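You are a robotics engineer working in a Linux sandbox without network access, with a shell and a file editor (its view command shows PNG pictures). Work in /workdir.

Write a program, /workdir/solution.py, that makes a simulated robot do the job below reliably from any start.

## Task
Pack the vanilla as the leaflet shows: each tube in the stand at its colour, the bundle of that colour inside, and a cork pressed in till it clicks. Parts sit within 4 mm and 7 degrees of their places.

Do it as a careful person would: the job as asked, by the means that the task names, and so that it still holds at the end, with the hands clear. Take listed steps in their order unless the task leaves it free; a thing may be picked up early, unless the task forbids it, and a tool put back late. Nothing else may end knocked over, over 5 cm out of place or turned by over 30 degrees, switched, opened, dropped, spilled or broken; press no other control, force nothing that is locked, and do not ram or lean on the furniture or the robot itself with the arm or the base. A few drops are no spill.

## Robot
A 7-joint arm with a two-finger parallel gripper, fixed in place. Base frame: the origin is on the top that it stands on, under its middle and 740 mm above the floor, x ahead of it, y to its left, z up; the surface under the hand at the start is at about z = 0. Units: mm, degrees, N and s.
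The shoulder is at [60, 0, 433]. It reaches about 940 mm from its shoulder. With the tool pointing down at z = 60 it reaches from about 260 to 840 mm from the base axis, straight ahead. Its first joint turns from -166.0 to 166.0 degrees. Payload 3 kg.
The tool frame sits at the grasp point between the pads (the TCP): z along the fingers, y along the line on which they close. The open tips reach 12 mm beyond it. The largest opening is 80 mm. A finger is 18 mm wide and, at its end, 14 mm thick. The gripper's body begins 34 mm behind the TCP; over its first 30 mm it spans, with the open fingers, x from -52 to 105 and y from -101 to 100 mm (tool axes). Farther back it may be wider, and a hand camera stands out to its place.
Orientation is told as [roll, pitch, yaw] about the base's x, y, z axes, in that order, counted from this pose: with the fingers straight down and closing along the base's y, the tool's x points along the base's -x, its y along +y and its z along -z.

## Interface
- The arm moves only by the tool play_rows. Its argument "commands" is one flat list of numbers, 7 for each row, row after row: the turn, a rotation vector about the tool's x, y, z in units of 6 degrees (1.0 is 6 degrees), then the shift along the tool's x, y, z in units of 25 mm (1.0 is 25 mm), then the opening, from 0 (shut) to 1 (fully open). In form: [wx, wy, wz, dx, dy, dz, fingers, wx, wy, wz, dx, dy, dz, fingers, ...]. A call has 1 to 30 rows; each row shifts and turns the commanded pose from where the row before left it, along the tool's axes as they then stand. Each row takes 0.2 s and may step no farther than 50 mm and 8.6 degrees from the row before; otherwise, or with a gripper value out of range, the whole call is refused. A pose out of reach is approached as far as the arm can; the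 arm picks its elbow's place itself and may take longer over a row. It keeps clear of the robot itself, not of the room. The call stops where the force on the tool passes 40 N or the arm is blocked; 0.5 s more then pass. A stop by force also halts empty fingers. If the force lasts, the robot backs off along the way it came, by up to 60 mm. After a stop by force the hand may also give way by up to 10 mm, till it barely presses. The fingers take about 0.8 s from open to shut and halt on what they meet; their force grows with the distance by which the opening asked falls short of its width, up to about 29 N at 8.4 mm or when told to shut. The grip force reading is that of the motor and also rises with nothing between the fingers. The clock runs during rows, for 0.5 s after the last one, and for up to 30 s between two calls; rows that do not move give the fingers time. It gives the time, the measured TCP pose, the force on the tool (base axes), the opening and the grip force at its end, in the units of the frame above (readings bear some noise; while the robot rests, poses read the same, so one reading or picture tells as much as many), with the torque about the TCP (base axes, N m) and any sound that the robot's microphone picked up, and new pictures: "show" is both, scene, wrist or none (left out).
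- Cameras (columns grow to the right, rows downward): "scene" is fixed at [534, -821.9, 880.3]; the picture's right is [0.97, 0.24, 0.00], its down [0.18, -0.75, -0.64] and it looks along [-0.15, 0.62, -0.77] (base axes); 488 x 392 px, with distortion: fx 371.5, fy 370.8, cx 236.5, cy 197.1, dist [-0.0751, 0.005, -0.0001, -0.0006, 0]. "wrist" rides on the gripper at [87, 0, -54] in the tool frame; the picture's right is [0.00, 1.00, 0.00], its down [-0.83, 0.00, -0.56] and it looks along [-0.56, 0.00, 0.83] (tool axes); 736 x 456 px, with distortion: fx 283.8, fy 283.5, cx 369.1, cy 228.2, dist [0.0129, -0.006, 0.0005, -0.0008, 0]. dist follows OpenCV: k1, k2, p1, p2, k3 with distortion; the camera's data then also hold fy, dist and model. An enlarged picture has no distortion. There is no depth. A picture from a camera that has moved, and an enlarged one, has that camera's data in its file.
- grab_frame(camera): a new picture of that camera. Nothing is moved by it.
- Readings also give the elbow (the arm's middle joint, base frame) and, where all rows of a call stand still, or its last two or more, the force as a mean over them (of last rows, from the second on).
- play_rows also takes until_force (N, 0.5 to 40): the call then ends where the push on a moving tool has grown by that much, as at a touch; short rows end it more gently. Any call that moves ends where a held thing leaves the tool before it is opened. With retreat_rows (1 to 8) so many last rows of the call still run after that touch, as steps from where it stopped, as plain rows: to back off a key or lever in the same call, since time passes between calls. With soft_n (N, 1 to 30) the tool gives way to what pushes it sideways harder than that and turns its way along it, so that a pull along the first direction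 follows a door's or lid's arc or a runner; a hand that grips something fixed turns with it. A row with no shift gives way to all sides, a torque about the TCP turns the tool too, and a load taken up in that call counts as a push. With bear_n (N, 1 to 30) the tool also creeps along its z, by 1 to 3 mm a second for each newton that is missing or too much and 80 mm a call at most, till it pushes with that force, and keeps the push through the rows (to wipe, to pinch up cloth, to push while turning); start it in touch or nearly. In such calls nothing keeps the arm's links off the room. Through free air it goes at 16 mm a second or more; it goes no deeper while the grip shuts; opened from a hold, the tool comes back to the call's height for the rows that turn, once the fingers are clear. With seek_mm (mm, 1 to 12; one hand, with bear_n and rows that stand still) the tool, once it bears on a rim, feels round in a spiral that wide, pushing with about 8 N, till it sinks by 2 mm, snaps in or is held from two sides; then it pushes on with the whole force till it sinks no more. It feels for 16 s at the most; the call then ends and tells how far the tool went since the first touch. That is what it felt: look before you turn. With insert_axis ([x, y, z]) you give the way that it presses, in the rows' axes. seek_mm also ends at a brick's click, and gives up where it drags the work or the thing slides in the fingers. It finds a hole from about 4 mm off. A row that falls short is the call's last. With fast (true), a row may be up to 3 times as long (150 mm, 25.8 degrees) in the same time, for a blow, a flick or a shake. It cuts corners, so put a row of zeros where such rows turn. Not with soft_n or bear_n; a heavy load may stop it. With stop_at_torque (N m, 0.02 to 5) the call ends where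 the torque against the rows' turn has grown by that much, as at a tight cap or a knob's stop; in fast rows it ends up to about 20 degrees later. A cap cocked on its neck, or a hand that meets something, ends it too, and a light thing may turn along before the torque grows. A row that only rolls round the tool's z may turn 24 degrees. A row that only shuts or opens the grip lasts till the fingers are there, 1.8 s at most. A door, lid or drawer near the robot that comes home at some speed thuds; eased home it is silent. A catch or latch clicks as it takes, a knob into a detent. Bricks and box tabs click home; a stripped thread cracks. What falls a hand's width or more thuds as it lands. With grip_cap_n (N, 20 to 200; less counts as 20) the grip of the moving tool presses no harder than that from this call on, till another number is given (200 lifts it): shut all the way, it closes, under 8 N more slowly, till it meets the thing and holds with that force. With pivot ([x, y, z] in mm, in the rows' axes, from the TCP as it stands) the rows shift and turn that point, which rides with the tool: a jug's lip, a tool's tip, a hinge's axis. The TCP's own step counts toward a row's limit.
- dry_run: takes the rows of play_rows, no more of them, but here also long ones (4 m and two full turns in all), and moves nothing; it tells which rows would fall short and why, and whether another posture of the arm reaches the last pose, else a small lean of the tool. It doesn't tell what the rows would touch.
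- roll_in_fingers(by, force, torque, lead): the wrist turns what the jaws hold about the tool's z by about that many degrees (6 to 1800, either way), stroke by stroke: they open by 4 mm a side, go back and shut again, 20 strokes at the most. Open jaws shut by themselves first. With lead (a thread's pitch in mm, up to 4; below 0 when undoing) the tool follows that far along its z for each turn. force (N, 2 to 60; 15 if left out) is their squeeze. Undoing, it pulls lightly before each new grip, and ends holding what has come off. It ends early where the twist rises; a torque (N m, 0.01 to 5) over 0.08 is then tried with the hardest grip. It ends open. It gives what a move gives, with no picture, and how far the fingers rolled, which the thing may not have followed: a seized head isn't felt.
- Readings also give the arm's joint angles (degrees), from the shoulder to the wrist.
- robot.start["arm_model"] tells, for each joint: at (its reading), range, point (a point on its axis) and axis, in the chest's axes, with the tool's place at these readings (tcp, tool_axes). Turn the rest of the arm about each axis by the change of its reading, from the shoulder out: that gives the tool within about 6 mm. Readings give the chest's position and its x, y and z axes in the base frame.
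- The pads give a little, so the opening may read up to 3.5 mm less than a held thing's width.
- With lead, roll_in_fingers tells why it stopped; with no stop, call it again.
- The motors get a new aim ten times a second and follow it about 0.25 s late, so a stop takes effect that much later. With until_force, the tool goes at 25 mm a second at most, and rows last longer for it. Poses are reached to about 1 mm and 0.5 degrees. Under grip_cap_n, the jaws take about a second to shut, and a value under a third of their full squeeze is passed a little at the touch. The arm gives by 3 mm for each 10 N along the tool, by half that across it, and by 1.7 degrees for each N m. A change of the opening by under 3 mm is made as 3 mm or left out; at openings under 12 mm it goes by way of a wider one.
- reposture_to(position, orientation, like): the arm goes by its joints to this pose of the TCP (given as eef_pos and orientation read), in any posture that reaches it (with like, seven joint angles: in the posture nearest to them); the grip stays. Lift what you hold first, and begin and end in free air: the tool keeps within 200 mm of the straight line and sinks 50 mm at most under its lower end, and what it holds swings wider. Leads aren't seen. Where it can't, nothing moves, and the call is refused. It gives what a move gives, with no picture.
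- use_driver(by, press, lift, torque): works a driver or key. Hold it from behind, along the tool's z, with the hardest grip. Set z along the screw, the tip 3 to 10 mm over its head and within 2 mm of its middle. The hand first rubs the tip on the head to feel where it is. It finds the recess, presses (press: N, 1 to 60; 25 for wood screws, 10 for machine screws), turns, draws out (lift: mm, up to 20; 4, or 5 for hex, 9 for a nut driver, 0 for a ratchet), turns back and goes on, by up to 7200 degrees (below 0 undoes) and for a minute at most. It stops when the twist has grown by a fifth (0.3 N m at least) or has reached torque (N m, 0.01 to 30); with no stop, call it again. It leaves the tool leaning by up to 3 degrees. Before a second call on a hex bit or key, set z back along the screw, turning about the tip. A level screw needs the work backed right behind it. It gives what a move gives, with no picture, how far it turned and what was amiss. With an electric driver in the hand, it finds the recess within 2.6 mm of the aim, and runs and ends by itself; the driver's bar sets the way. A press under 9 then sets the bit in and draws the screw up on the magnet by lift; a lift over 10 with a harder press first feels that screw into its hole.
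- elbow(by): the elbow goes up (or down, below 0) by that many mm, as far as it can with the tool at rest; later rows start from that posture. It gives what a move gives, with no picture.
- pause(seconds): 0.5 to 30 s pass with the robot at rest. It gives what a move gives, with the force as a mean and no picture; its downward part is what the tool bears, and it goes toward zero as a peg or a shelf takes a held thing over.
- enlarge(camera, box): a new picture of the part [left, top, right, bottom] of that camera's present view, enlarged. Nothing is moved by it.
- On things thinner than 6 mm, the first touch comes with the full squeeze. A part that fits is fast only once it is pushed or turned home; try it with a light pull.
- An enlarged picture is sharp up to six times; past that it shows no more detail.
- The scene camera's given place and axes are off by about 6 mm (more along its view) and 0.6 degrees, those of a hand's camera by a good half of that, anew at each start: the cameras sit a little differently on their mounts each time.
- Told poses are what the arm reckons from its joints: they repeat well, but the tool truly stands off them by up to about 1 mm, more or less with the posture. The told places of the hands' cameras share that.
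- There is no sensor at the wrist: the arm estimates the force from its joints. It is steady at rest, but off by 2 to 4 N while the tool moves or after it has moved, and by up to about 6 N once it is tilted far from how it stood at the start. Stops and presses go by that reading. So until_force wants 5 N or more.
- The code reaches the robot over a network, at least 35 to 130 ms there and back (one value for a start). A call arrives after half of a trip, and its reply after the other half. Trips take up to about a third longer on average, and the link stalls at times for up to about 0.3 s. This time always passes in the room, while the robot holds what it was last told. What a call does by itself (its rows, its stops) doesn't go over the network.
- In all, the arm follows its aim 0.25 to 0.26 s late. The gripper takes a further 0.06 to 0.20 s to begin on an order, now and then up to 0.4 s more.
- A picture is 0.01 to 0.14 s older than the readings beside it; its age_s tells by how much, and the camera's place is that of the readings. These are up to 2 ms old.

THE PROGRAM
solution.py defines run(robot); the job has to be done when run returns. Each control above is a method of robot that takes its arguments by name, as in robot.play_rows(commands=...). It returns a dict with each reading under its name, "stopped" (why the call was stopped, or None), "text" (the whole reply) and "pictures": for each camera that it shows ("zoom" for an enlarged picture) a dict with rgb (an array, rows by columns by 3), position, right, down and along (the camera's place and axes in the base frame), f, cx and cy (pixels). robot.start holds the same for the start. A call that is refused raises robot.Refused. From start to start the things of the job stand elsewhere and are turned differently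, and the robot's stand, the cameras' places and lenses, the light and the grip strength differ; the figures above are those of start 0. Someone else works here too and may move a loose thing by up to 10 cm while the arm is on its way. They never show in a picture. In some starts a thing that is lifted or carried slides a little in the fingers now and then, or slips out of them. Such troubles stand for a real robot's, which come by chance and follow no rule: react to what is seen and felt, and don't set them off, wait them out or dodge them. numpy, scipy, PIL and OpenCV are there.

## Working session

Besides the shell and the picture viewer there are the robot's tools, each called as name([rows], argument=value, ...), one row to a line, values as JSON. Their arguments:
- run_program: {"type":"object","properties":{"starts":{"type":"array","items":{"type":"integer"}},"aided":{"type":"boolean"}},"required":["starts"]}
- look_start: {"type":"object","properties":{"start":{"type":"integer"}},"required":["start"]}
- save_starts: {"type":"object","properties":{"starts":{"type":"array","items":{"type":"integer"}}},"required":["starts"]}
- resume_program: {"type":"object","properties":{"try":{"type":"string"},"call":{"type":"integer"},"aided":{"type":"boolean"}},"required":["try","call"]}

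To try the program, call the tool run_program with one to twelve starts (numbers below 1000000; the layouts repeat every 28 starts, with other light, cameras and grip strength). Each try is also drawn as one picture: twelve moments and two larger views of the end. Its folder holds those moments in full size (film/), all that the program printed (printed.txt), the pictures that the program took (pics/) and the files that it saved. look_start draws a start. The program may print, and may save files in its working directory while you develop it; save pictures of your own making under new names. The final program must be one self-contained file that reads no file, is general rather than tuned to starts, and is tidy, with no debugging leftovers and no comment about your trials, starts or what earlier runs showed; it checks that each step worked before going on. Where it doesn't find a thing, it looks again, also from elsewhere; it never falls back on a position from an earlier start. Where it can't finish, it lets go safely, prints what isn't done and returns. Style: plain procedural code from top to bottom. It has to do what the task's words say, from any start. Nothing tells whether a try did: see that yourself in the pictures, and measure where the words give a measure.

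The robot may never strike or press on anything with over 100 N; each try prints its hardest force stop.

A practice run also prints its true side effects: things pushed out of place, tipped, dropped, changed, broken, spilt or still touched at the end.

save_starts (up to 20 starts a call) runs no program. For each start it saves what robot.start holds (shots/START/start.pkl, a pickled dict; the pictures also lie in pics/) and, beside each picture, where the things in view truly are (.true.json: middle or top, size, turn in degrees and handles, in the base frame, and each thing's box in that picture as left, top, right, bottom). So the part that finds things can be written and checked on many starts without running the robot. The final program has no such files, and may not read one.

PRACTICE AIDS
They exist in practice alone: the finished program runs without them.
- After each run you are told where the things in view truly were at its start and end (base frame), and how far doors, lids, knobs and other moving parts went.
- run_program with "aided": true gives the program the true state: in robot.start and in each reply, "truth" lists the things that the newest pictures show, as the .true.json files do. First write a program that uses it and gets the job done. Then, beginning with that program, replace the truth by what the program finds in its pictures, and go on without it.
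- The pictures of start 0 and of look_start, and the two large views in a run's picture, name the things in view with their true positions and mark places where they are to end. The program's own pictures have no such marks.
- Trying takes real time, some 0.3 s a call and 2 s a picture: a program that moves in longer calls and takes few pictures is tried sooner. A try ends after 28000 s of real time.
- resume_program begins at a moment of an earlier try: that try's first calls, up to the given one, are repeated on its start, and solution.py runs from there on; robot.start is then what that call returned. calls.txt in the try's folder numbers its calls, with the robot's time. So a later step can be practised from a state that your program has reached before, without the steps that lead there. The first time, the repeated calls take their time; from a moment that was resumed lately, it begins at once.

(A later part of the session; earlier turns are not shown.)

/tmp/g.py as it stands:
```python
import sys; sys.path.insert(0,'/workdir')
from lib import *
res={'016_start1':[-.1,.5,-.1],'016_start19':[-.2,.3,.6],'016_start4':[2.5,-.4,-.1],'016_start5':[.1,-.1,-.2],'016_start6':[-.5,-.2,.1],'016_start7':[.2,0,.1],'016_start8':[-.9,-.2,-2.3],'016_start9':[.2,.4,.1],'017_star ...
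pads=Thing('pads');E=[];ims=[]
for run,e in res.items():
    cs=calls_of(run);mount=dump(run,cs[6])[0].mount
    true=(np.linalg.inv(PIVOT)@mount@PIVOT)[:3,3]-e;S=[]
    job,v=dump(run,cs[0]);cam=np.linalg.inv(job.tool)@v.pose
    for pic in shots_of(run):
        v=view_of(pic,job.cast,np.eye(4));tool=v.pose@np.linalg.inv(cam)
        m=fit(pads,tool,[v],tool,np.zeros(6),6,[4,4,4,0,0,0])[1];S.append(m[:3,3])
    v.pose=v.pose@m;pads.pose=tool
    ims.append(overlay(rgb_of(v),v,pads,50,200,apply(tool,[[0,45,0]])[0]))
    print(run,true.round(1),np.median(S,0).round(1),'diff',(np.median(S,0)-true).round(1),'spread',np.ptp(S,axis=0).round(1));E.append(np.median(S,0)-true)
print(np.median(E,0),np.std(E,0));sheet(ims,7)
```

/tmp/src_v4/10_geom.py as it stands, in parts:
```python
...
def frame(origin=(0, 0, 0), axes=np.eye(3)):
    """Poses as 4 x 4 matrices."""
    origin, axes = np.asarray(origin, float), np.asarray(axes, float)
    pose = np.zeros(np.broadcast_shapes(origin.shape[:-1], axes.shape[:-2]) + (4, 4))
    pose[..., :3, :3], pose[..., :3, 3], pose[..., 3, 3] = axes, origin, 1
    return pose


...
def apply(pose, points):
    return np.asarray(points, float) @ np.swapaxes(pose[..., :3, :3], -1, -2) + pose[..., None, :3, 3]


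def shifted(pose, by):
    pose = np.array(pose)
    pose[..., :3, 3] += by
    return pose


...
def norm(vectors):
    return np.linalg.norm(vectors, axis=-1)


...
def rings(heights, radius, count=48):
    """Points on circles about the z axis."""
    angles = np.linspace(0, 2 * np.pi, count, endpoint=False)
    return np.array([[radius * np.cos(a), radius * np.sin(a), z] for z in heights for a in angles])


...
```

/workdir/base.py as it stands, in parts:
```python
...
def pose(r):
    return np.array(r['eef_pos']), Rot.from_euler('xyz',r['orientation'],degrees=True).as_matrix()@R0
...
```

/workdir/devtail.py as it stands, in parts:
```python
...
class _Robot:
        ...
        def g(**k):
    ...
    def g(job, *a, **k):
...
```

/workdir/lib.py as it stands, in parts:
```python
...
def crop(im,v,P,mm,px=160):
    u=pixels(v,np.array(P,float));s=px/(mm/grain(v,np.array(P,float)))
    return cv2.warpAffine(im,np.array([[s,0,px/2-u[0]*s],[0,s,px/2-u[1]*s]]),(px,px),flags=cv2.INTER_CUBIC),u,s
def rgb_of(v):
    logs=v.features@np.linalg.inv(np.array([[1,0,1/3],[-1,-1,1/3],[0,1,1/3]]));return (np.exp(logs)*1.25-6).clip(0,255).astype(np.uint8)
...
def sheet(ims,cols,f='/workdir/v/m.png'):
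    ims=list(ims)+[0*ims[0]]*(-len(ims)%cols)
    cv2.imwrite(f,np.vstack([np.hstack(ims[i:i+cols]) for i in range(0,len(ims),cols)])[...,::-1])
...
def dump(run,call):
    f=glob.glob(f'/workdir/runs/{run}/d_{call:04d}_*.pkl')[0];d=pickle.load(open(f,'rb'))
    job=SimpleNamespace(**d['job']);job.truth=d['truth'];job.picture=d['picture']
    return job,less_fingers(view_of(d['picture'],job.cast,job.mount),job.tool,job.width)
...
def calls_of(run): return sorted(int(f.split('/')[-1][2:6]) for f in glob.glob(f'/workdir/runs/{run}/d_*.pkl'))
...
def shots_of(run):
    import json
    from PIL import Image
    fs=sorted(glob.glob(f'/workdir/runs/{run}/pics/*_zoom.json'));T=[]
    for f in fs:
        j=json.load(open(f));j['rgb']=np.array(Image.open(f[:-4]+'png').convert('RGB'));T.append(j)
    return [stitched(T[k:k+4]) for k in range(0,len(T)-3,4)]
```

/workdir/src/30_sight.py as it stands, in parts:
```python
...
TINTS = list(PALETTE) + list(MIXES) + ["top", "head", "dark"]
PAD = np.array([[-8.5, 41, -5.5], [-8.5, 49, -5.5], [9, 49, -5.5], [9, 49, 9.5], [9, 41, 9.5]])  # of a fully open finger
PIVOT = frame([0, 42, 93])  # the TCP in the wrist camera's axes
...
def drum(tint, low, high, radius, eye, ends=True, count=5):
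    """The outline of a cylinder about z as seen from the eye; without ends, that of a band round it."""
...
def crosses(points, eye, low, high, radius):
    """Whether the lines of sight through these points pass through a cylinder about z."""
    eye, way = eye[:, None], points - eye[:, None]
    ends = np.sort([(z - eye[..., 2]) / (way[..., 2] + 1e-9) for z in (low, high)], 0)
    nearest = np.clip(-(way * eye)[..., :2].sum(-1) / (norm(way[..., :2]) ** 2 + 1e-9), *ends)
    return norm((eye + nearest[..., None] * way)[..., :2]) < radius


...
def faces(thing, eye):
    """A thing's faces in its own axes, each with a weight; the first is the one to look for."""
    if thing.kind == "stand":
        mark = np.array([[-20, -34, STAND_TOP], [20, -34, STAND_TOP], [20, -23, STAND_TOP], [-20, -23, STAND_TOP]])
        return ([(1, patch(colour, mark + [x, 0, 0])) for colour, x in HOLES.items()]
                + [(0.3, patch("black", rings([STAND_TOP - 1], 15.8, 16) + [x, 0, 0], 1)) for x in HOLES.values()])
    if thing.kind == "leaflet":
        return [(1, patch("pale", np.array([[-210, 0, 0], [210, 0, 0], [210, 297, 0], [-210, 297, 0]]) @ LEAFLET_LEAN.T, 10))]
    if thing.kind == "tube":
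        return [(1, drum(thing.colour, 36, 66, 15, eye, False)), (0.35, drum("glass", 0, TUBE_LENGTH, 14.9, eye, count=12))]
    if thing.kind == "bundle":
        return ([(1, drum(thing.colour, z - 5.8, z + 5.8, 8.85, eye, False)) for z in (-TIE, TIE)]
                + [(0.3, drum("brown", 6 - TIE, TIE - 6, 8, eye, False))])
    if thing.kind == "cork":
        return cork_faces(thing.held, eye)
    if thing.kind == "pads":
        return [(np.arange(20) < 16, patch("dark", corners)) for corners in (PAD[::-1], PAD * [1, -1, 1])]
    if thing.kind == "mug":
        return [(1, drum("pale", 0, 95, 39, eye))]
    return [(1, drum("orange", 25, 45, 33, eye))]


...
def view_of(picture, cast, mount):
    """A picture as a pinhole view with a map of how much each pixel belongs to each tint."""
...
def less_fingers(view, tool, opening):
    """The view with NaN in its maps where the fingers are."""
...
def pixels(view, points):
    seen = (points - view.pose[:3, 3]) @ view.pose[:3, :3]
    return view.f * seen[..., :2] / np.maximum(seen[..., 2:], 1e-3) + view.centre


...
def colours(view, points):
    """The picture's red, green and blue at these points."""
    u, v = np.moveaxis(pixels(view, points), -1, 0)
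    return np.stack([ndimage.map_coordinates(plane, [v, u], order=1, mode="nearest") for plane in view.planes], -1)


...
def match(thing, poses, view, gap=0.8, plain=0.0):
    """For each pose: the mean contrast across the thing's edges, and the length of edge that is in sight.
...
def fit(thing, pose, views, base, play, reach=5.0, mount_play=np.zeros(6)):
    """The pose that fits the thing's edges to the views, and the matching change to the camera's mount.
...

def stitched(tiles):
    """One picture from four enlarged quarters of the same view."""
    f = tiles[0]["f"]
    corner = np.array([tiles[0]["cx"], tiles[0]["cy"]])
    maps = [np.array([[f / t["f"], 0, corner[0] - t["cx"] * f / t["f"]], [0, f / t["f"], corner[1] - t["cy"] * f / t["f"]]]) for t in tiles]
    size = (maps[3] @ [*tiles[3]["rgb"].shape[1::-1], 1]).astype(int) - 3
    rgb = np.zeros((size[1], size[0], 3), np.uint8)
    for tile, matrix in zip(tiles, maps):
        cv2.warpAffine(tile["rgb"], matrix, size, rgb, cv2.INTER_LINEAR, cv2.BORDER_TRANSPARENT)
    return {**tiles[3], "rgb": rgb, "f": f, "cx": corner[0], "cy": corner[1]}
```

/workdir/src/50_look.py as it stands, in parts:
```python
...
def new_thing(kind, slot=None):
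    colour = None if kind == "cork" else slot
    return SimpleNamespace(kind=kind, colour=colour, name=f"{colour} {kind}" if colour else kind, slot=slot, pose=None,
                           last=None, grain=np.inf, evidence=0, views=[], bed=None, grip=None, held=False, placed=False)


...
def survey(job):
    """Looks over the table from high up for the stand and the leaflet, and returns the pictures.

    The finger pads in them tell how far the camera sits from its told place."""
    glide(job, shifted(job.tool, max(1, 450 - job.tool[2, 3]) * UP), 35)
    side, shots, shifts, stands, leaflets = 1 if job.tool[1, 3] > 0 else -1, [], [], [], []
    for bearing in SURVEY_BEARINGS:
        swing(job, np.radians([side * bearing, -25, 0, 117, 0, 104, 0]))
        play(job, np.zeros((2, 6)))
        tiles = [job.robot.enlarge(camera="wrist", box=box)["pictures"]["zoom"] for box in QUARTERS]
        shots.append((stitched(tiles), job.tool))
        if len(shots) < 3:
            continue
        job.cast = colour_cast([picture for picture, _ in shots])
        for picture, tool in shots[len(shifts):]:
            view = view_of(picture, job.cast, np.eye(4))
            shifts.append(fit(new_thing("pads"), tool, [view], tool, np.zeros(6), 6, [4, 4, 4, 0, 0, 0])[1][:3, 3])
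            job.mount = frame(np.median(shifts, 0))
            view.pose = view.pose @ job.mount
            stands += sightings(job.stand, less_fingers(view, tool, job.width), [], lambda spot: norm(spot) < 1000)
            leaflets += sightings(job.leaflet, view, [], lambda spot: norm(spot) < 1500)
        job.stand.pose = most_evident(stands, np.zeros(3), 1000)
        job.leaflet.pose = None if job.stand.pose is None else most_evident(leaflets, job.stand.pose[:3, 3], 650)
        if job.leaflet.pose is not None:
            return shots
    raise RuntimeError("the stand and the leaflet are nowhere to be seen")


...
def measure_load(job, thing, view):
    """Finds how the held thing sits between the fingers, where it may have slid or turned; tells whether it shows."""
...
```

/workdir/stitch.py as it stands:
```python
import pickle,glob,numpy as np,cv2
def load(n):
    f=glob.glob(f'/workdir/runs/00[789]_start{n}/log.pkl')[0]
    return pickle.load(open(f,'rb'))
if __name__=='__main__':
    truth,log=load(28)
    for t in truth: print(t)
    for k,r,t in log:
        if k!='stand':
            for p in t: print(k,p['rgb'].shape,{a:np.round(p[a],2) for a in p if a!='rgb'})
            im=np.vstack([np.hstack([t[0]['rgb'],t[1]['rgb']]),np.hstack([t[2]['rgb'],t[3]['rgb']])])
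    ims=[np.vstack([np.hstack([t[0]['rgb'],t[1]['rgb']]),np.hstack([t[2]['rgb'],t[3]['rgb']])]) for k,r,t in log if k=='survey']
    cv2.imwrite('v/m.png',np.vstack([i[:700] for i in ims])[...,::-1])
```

View /workdir/v/m.png

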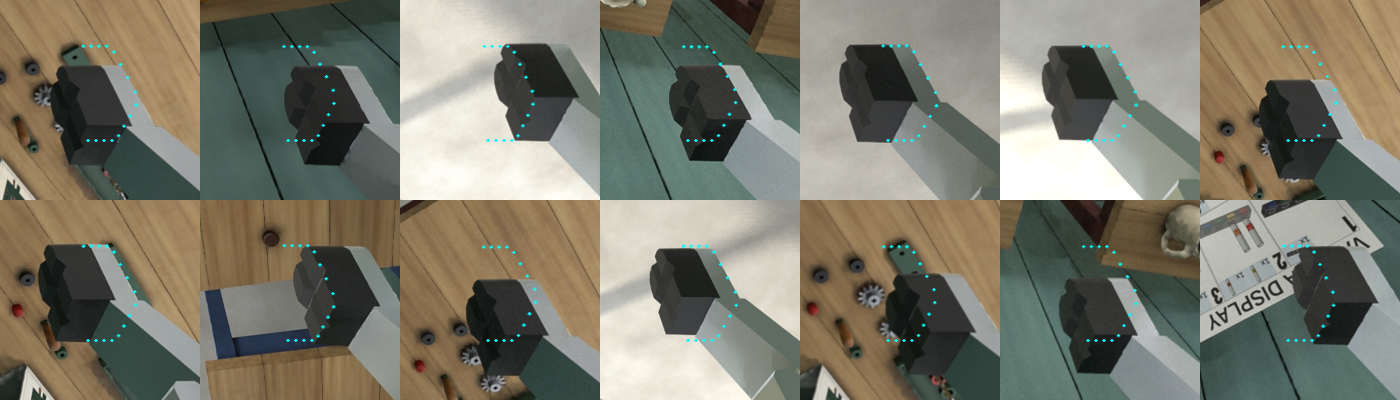

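```bash
cd /workdir; export OMP_NUM_THREADS=1 OPENBLAS_NUM_THREADS=1; python3 - <<'E'
p='/workdir/src/30_sight.py';s=open(p).read()
s=s.replace("for corners in (PAD[::-1], PAD * [1, -1, 1])]","for corners in (PAD, PAD[::-1] * [1, -1, 1])]")
s=s.replace('''def stitched(tiles):''','''def camera_shift(view, tool):
    """How far the camera sits from its told place, in its own axes, judged by the pads of the open fingers."""
    pads = SimpleNamespace(kind="pads")
    poses = shifted(np.tile(tool, (17 ** 3, 1, 1)), list(itertools.product(np.linspace(-12, 12, 17), repeat=3)))
    contrast, _ = match(pads, poses, view, 1.0, 0.3)
    fits = np.array([fit(pads, pose, [view], pose, [3, 3, 3, 0, 0, 0], 1.5)[0] for pose in poses[np.argsort(-contrast)[:4]]])
    return (tool - fits[match(pads, fits, view, 0.4, 0.3)[0].argmax()])[:3, 3] @ view.pose[:3, :3]


def stitched(tiles):''')
open(p,'w').write(s)
p='/workdir/src/50_look.py';s=open(p).read()
s=s.replace('''fit(new_thing("pads"), tool, [view], tool, np.zeros(6), 6, [4, 4, 4, 0, 0, 0])[1][:3, 3]''','camera_shift(view, tool)')
open(p,'w').write(s)
p='/tmp/g.py';s=open(p).read()
s=s.replace("m=fit(pads,tool,[v],tool,np.zeros(6),6,[4,4,4,0,0,0])[1]","m=frame(camera_shift(v,tool))")
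s=s.replace("pads.pose=tool\n","pads.pose=tool;print(match(pads,tool[None],v,.5)[0].round(2),end=' ')\n")
open(p,'w').write(s)
E
python3 /tmp/g.py
```

```text
[0.37] 016_start1 [ 3.1 -2.4  3.4] [ 3.1 -2.8  2.2] diff [-0.  -0.3 -1.3] spread [0.5 0.5 1.2]
[0.62] 016_start19 [-0.8  1.   1.5] [-1.5  2.   1.7] diff [-0.7  1.1  0.2] spread [0.7 0.4 0.6]
[0.31] 016_start4 [-2.6  5.   0.8] [-2.2  4.5 -0.1] diff [ 0.4 -0.5 -0.8] spread [0.8 0.4 0.9]
[0.58] 016_start5 [-1.7  3.   1.4] [-1.2  2.2 -0.7] diff [ 0.6 -0.7 -2.1] spread [0.2 0.7 0.7]
[0.4] 016_start6 [ 2.7 -1.2 -1.7] [ 2.5 -1.  -2.5] diff [-0.2  0.2 -0.8] spread [0.  0.5 1.7]
[0.3] 016_start7 [ 2.6  1.  -2.7] [ 2.7  1.3 -2.8] diff [ 0.1  0.3 -0.2] spread [0.5 0.8 1.8]
[0.4] 016_start8 [ 2.2 -0.4  6.7] [ 1.5 -0.4  3.5] diff [-0.7 -0.  -3.1] spread [0.4 0.3 0.6]
[0.49] 016_start9 [ 2.9 -1.  -6.2] [ 4.  -1.7 -7.7] diff [ 1.1 -0.7 -1.5] spread [0.1 0.1 0.1]
[0.44] 017_start10 [-0.   0.6  7.5] [0.1 0.5 7.2] diff [ 0.1 -0.1 -0.3] spread [0.2 0.4 0.3]
[0.39] 017_start12 [-0.3  0.4  1.4] [0.1 0.3 0.4] diff [ 0.4 -0.2 -1. ] spread [0.1 0.  0.1]
[0.33] 017_start13 [ 1.1  0.2 -0.9] [ 1.4 -0.5 -6.2] diff [ 0.3 -0.7 -5.2] spread [0.1 0.9 1.8]
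[0.35] 017_start14 [-3.3  0.4  2.9] [-3.3  1.9  2.4] diff [-0.   1.5 -0.5] spread [0.5 0.8 1.3]
[0.43] 017_start17 [ 2.  -1.9  2.4] [ 2.8 -1.7  2.4] diff [ 0.8  0.2 -0.1] spread [0.8 0.2 0.6]
[0.51] 017_start20 [-4.4 -0.3 -0.2] [-2.9 -0.2 -2. ] diff [ 1.5  0.2 -1.8] spread [0.1 0.9 1.6]
[ 0.21279488 -0.064983   -0.92232536] [0.59665234 0.62565832 1.38003304]
```

View /workdir/v/m.png

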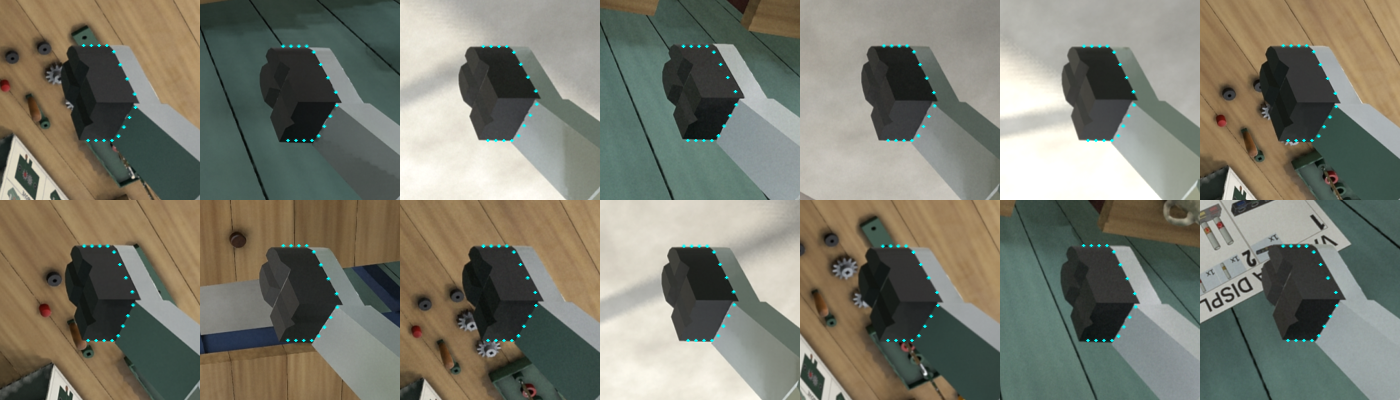

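```bash
cd /workdir; export OMP_NUM_THREADS=1 OPENBLAS_NUM_THREADS=1; cat > /tmp/h.py <<'E'
import sys; sys.path.insert(0,'/workdir')
from lib import *
runs=['016_start1','016_start19','016_start4','016_start5','016_start6','016_start7','016_start8','016_start9','017_start10','017_start12','017_start13','017_start14','017_start17','017_start20']
A=[];B=[]
for run in runs:
    cs=calls_of(run);mount=dump(run,cs[6])[0].mount
    job,v=dump(run,cs[0]);cam=np.linalg.inv(job.tool)@v.pose
    for pic in shots_of(run)[:3]:
        v=view_of(pic,job.cast,np.eye(4));tool=v.pose@np.linalg.inv(cam);p0=v.pose
        v.pose=p0@frame(camera_shift(v,tool))
        for s in (1,-1):
            yy,zz=np.meshgrid(np.arange(30,60,.05),np.arange(15,-20,-.05))
            P=apply(tool,np.stack([9+0*yy,s*yy,zz],-1).reshape(-1,3))
            A.append(np.log(colours(v,P).reshape(*yy.shape,3).mean(-1)+6).astype(np.float32))
G=np.mean([np.hypot(*np.gradient(ndimage.gaussian_filter(a,2))) for a in A],0);M=np.mean(A,0)
ims=[np.repeat((255*(x-x.min())/np.ptp(x)).astype(np.uint8)[...,None],3,-1) for x in (M,G)]
for im in ims:
    for k in range(0,700,100):
        for j in range(0,600,100): cv2.circle(im,(j,k),2,(255,0,0),-1)
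sheet(ims,2)
for z in (8,5,0,-4,-7,-9,-11,-13):
    r=G[int((15-z)*20)];k=300-(0 if z>-6 else 140);print('z',z,'y edge',30+(k+r[k:450].argmax())/20)
for y in (42,44,46,48): print('y',y,'tip',15-G[:200,int((y-30)*20)].argmax()/20,'fold',15-(350+G[350:450,int((y-30)*20)].argmax())/20)
for y in (35,37,39): print('y',y,'far',15-(520+G[520:,int((y-30)*20)].argmax())/20)
E
python3 /tmp/h.py
```

```text
z 8 y edge 49.85
z 5 y edge 49.85
z 0 y edge 49.85
z -4 y edge 49.0
z -7 y edge 47.4
z -9 y edge 45.4
z -11 y edge 43.35
z -13 y edge 41.3
y 42 tip 9.4 fold -5.600000000000001
y 44 tip 9.45 fold -5.600000000000001
y 46 tip 9.55 fold -7.449999999999999
y 48 tip 9.55 fold -6.399999999999999
y 35 far -14.600000000000001
y 37 far -14.649999999999999
y 39 far -14.55
```

View /workdir/v/m.png

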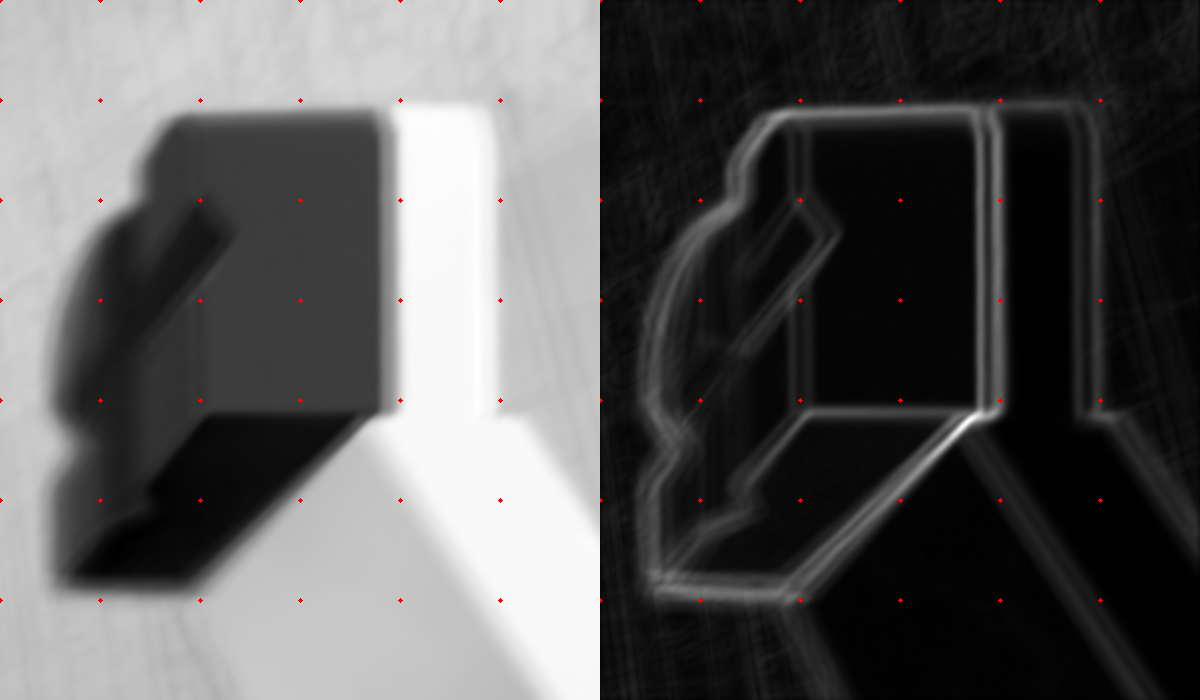

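```bash
cd /workdir; export OMP_NUM_THREADS=1 OPENBLAS_NUM_THREADS=1; python3 - <<'E'
p='/workdir/src/30_sight.py';s=open(p).read()
s=s.replace("PAD = np.array([[-8.5, 41, -5.5], [-8.5, 49, -5.5], [9, 49, -5.5], [9, 49, 9.5], [9, 41, 9.5]])  # of a fully open finger",
"PAD = np.array([[-8.8, 41, -5.6], [-8.8, 48.4, -5.6], [9, 48.4, -5.6], [9, 49.5, -5.6], [9, 49.5, 9.5], [9, 41, 9.5]])  # when fully open")
s=s.replace("np.arange(20) < 16","np.arange(24) < 20")
open(p,'w').write(s)
p='/tmp/g.py';s=open(p).read()
s=s.replace("[:3,3]-e;S","[:3,3]-np.array(e)*[1,1,0];S").replace("E.append(np.median(S,0)-true)","E.append(np.median(S,0)-true);M[run]=(np.median(S,0),mount)").replace("E=[];","E=[];M={};")
s+="pickle.dump(M,open('/tmp/padshift.pkl','wb'))\n"
open(p,'w').write(s)
E
python3 /tmp/g.py
```

```text
[0.48] 016_start1 [ 3.1 -2.4  3.3] [ 3.  -2.8  2.2] diff [-0.1 -0.3 -1.2] spread [0.  0.  0.1]
[0.66] 016_start19 [-0.8  1.   2.1] [-1.6  1.9  1.5] diff [-0.8  0.9 -0.6] spread [0.  0.  0.1]
[0.35] 016_start4 [-2.6  5.   0.7] [-2.4  4.5 -0.1] diff [ 0.2 -0.5 -0.8] spread [0.2 0.  0.2]
[0.56] 016_start5 [-1.7  3.   1.2] [-1.4  2.4 -0.3] diff [ 0.3 -0.5 -1.4] spread [0.3 0.3 0.2]
[0.48] 016_start6 [ 2.7 -1.2 -1.6] [ 2.5 -0.8 -1.8] diff [-0.3  0.4 -0.2] spread [0.1 0.  0. ]
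[0.37] 016_start7 [ 2.6  1.  -2.6] [ 2.7  1.2 -3. ] diff [ 0.1  0.2 -0.4] spread [0.1 0.1 0.1]
[0.42] 016_start8 [ 2.2 -0.4  4.4] [ 1.6 -0.2  4.1] diff [-0.6  0.2 -0.2] spread [0.1 0.1 0.1]
[0.54] 016_start9 [ 2.9 -1.  -6.1] [ 3.8 -1.4 -7. ] diff [ 0.9 -0.4 -0.9] spread [0.1 0.1 0.1]
[0.49] 017_start10 [-0.   0.6  6.8] [0.1 0.  6.9] diff [ 0.1 -0.6  0.1] spread [0.  0.  0.1]
[0.46] 017_start12 [-0.3  0.4  1.7] [-0.4  0.2  0.2] diff [-0.  -0.2 -1.4] spread [0.1 0.  0.1]
[0.43] 017_start13 [ 1.1  0.2 -4.6] [ 1.5 -0.1 -5.2] diff [ 0.4 -0.3 -0.6] spread [0.  0.  0.1]
[0.43] 017_start14 [-3.3  0.4  3.4] [-3.3  1.8  2.2] diff [-0.   1.4 -1.2] spread [0.1 0.1 0.1]
[0.51] 017_start17 [ 2.  -1.9  2.5] [ 2.8 -1.8  2.4] diff [ 0.8  0.1 -0.2] spread [0.  0.1 0.1]
[0.55] 017_start20 [-4.4 -0.3 -0.5] [-2.9  0.1 -1.4] diff [ 1.5  0.4 -0.8] spread [0.1 0.1 0. ]
[ 0.08759839 -0.06611697 -0.67445285] [0.56640218 0.56155665 0.46664567]
```

```bash
cd /workdir; export OMP_NUM_THREADS=1 OPENBLAS_NUM_THREADS=1; sed -i 's/48\.4, -5\.6/48.75, -5.6/g; s/49\.5, -5\.6/49.85, -5.6/; s/49\.5, 9\.5/49.85, 9.5/' src/30_sight.py; python3 /tmp/g.py | tail -1; cat > /tmp/i.py <<'E'
import sys; sys.path.insert(0,'/workdir')
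from lib import *
M=pickle.load(open('/tmp/padshift.pkl','rb'));ims=[]
def fixed(run):
    s,m=M[run];return frame(s)@PIVOT@frame(axes=m[:3,:3])@np.linalg.inv(PIVOT)
for run,c in (('016_start1',291),('016_start8',325),('017_start13',380),('017_start14',616),('017_start17',462),('016_start6',279),('017_start13',885),('017_start14',505)):
    job,v=dump(run,c);v=view_of(job.picture,job.cast,fixed(run));th=[t for t in job.things if t.held][0]
    P=apply(th.pose,[[0,0,13.5]])[0];t=min([t for t in job.truth if 'cork' in t['name']],key=lambda t:norm(np.array(t['centre'])-P))
    measure_load(job,th,less_fingers(v,job.tool,job.width));P=apply(th.pose,[[0,0,13.5]])[0]
    los=(P-v.pose[:3,3])/norm(P-v.pose[:3,3]);pose=shifted(th.pose,los*((t['centre']-P)@los))
    im=(255*(rgb_of(v)/255.)**.6).astype(np.uint8);cr,u,s=crop(im,v,P,48,440)
    for z,r in ((0,10),(2,12),(13,12),(13,17),(25,17),(27,15)):
        for p in (pixels(v,apply(pose,rings([z],r,60)))-u)*s+220: cv2.circle(cr,tuple(int(x) for x in p*8),7,(0,255,255),-1,cv2.LINE_AA,3)
    cv2.putText(cr,f"{run}/{c} los err {(P-t['centre'])@los:.1f} tilt {np.degrees(np.arccos(pose[2,2].clip(-1,1))):.0f}/{t['tilt']}",(2,14),0,.5,(255,0,0),1);ims.append(cr)
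sheet(ims,4)
E
python3 /tmp/i.py
```

```text
[ 0.09148009 -0.281822   -1.25361235] [0.57183228 0.56980459 0.45372118]
```

View /workdir/v/m.png

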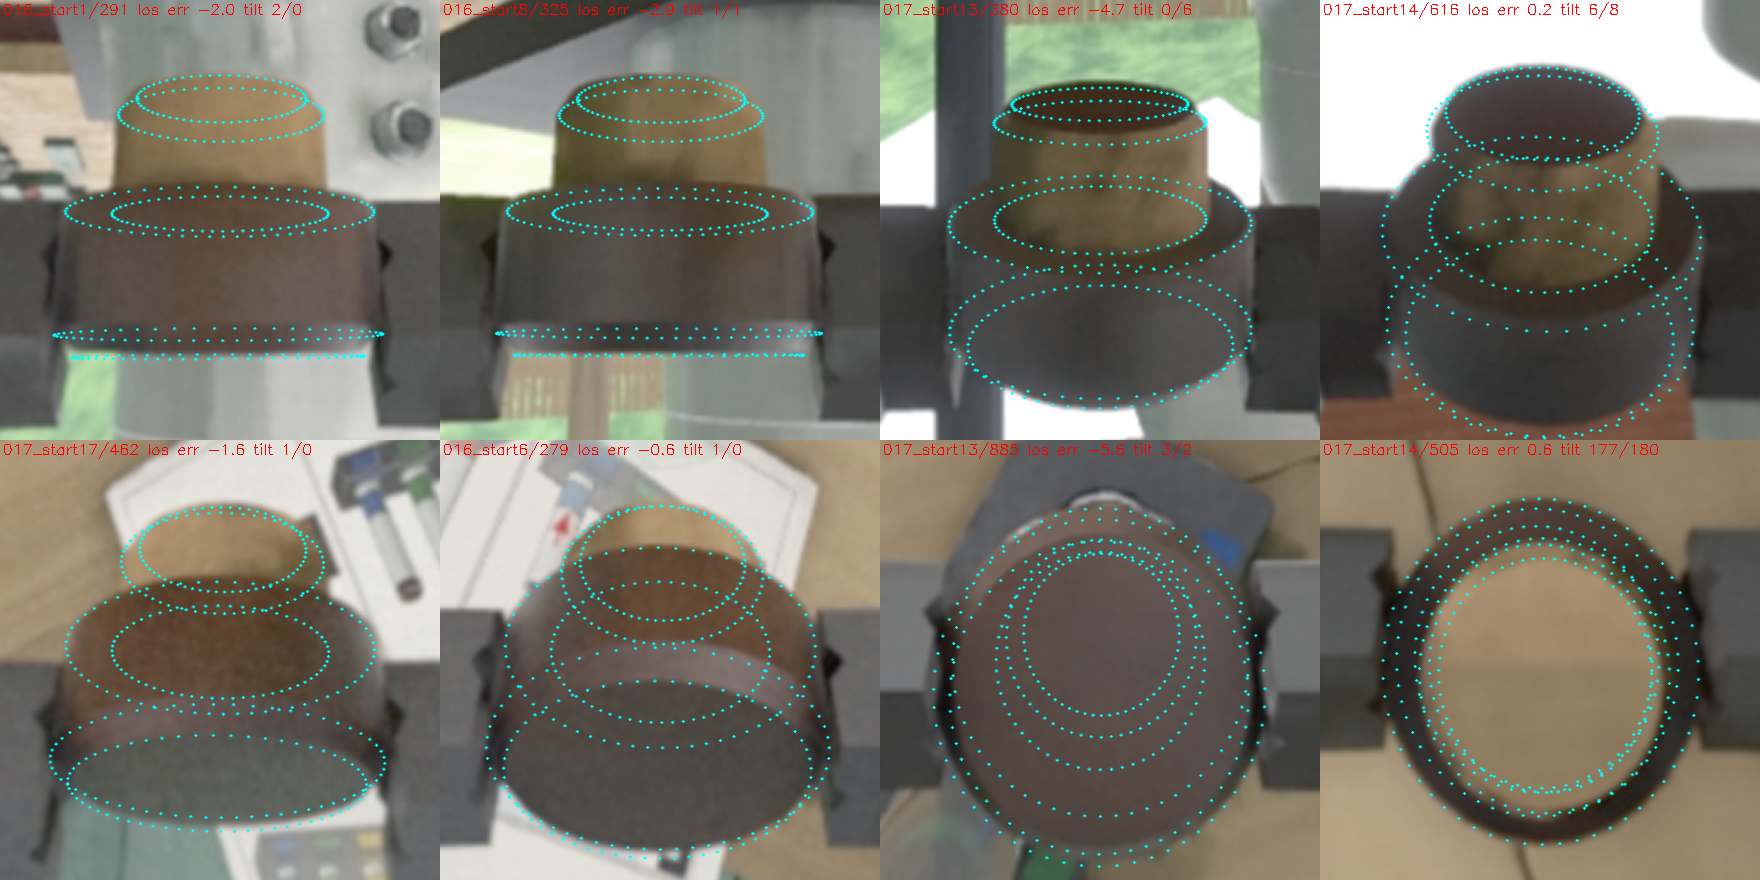

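```bash
cd /workdir; export OMP_NUM_THREADS=1 OPENBLAS_NUM_THREADS=1; sed -i 's/48\.75, -5\.6/48, -5.6/g; s/49\.85, -5\.6/49.1, -5.6/; s/49\.85, 9\.5/49.1, 9.5/' src/30_sight.py; python3 /tmp/g.py | tail -1; cat > /tmp/j.py <<'E'
import sys; sys.path.insert(0,'/workdir')
from lib import *
import lib,collections
M=pickle.load(open('/tmp/padshift.pkl','rb'))
def fixed(run):
    s,m=M[run];return frame(s)@PIVOT@frame(axes=m[:3,:3])@np.linalg.inv(PIVOT)
D=pickle.load(open('/tmp/heldviews.pkl','rb'));C=[];n=collections.Counter()
for run,c,lean,d in D:
    k=(run,round(lean/15))
    if run not in M or n[k]>=2: continue
    job=SimpleNamespace(**d['job']);v=less_fingers(view_of(d['picture'],job.cast,fixed(run)),job.tool,job.width)
    th=[t for t in job.things if t.held][0];measure_load(job,th,v)
    P=apply(th.pose,[[0,0,13.5]])[0];T=[t for t in d['truth'] if 'cork' in t['name']]
    t=min(T,key=lambda t:norm(np.array(t['centre'])-P)) if T else None
    if t is None or norm(np.array(t['centre'])-P)>8 or abs(np.degrees(np.arccos(th.pose[2,2].clip(-1,1)))-t['tilt'])>8 or 150<t['centre'][2]<175: continue
    n[k]+=1;los=(P-v.pose[:3,3])/norm(P-v.pose[:3,3])
    v.features=None;C.append((th,shifted(th.pose,los*((t['centre']-P)@los)),v,t,los,lean))
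print(len(C),sorted(round(c[5]) for c in C))
def model(p):
    zl,zh,r,zt,rt,z0,rs,zb=p
    def f(held,eye):
        below, rise = eye[:, 2:] < 12, (eye[:, 2:] - 26) / norm(eye)[:, None]
        band,head,stem=drum("brown",zl,zh,r,eye,False),drum("brown",zl,zb,r,eye),drum("wood",z0,zl,rs,eye)
        return [(0.6 * ~below, band), (0.6 * (below & ~crosses(head[1], eye, 0.5, 12.6, 12.5)), head), (0.5 * (rise > 0), drum("gloss", zt, zt+.1, rt, eye)),
                (0.5 * (below | ~crosses(stem[1], eye, 12.6, 25, 17.5)), stem)]
    lib.cork_faces=f
def errs(p):
    model(p);E=[]
    for th,pose,v,t,los,lean in C:
        q=fit(th,pose,[v],frame(t['centre'],pose[:3,:3]),[8,2,12,.01,.25,0],2)[0];e=apply(q,[[0,0,13.5]])[0]-t['centre']
        E.append([e@los,e@q[:3,2],norm(e),np.degrees(np.arccos(q[2,2].clip(-1,1)))-t['tilt'],match(th,q[None],v,.4,.8)[0][0],lean])
    return np.array(E)
def score(E): return np.mean(np.minimum(E[:,2],5))+.3*np.mean(np.minimum(np.abs(E[:,3]),8))-3*E[:,4].mean()
def show(p):
    E=errs(p);print(np.round(p,2),round(score(E),3))
    for lo,hi in ((-180,-110),(-110,-35),(-35,-8),(-8,8),(8,30),(30,90)):
        r=E[(E[:,5]>lo)&(E[:,5]<=hi)];print('  ',lo,hi,len(r),'los',r[:,0].mean().round(1),r[:,0].std().round(1),'axial',r[:,1].mean().round(1),'tilt',np.abs(r[:,3]).mean().round(1),'con',r[:,4].mean().round(2))
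    return score(E)
show(np.array([12.6,23.9,16.8,26.2,15,.6,11.6,23.9]))
p=np.array([13,24.6,17,27,15.2,.5,11.9,25]);best=show(p);t0=time.time()
for step in (.4,.2):
    for k in range(8):
        for s in (1,-1):
            if time.time()-t0>400: break
            q=p.copy();q[k]+=s*step;sc=score(errs(q))
            if sc<best-.005: p,best=q,sc;break
show(p)
E
timeout 560 python3 /tmp/j.py
```

```text
[ 0.08456499  0.23071426 -0.01600934] [0.55943195 0.57395695 0.44228615]
52 [-158, -156, -156, -156, -155, -154, -152, -101, -100, -69, -69, -66, -66, -57, -57, -51, -28, -28, -15, -15, -15, -14, -13, 0, 0, 0, 0, 0, 0, 0, 0, 0, 0, 0, 0, 0, 0, 0, 0, 0, 1, 1, 1, 1, 1, 1, 15, 16, 42, 42, 45, 45]
[12.6 23.9 16.8 26.2 15.   0.6 11.6 23.9] -0.429
   -180 -110 7 los 0.1 0.7 axial 0.1 tilt 0.7 con 0.86
   -110 -35 9 los -0.3 1.3 axial 0.6 tilt 2.5 con 0.71
   -35 -8 7 los -0.1 0.8 axial 0.2 tilt 1.0 con 0.71
   -8 8 23 los 0.5 0.6 axial 0.0 tilt 0.8 con 0.72
   8 30 2 los -0.4 0.5 axial 0.6 tilt 0.7 con 0.74
   30 90 4 los -2.6 1.0 axial 2.8 tilt 1.0 con 0.73
[13.  24.6 17.  27.  15.2  0.5 11.9 25. ] 0.321
   -180 -110 7 los 1.1 0.7 axial 1.1 tilt 0.4 con 0.86
   -110 -35 9 los 1.0 1.8 axial 1.2 tilt 2.6 con 0.71
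   -35 -8 7 los 1.2 0.7 axial -0.5 tilt 1.5 con 0.67
   -8 8 23 los 2.3 0.6 axial -1.4 tilt 0.6 con 0.7
   8 30 2 los 1.4 0.5 axial -1.1 tilt 0.6 con 0.72
   30 90 4 los -0.9 1.0 axial 1.1 tilt 1.3 con 0.73
[13.4 24.2 17.  26.6 14.8  1.1 11.3 25. ] -0.567
   -180 -110 7 los 0.3 0.8 axial 0.3 tilt 2.2 con 0.86
   -110 -35 9 los 0.2 1.6 axial 0.5 tilt 2.2 con 0.71
   -35 -8 7 los -0.6 0.7 axial -0.0 tilt 1.2 con 0.67
   -8 8 23 los -0.0 0.5 axial 0.1 tilt 0.4 con 0.76
   8 30 2 los -0.8 0.8 axial 0.8 tilt 0.2 con 0.77
   30 90 4 los -1.7 1.0 axial 1.9 tilt 1.8 con 0.74
```

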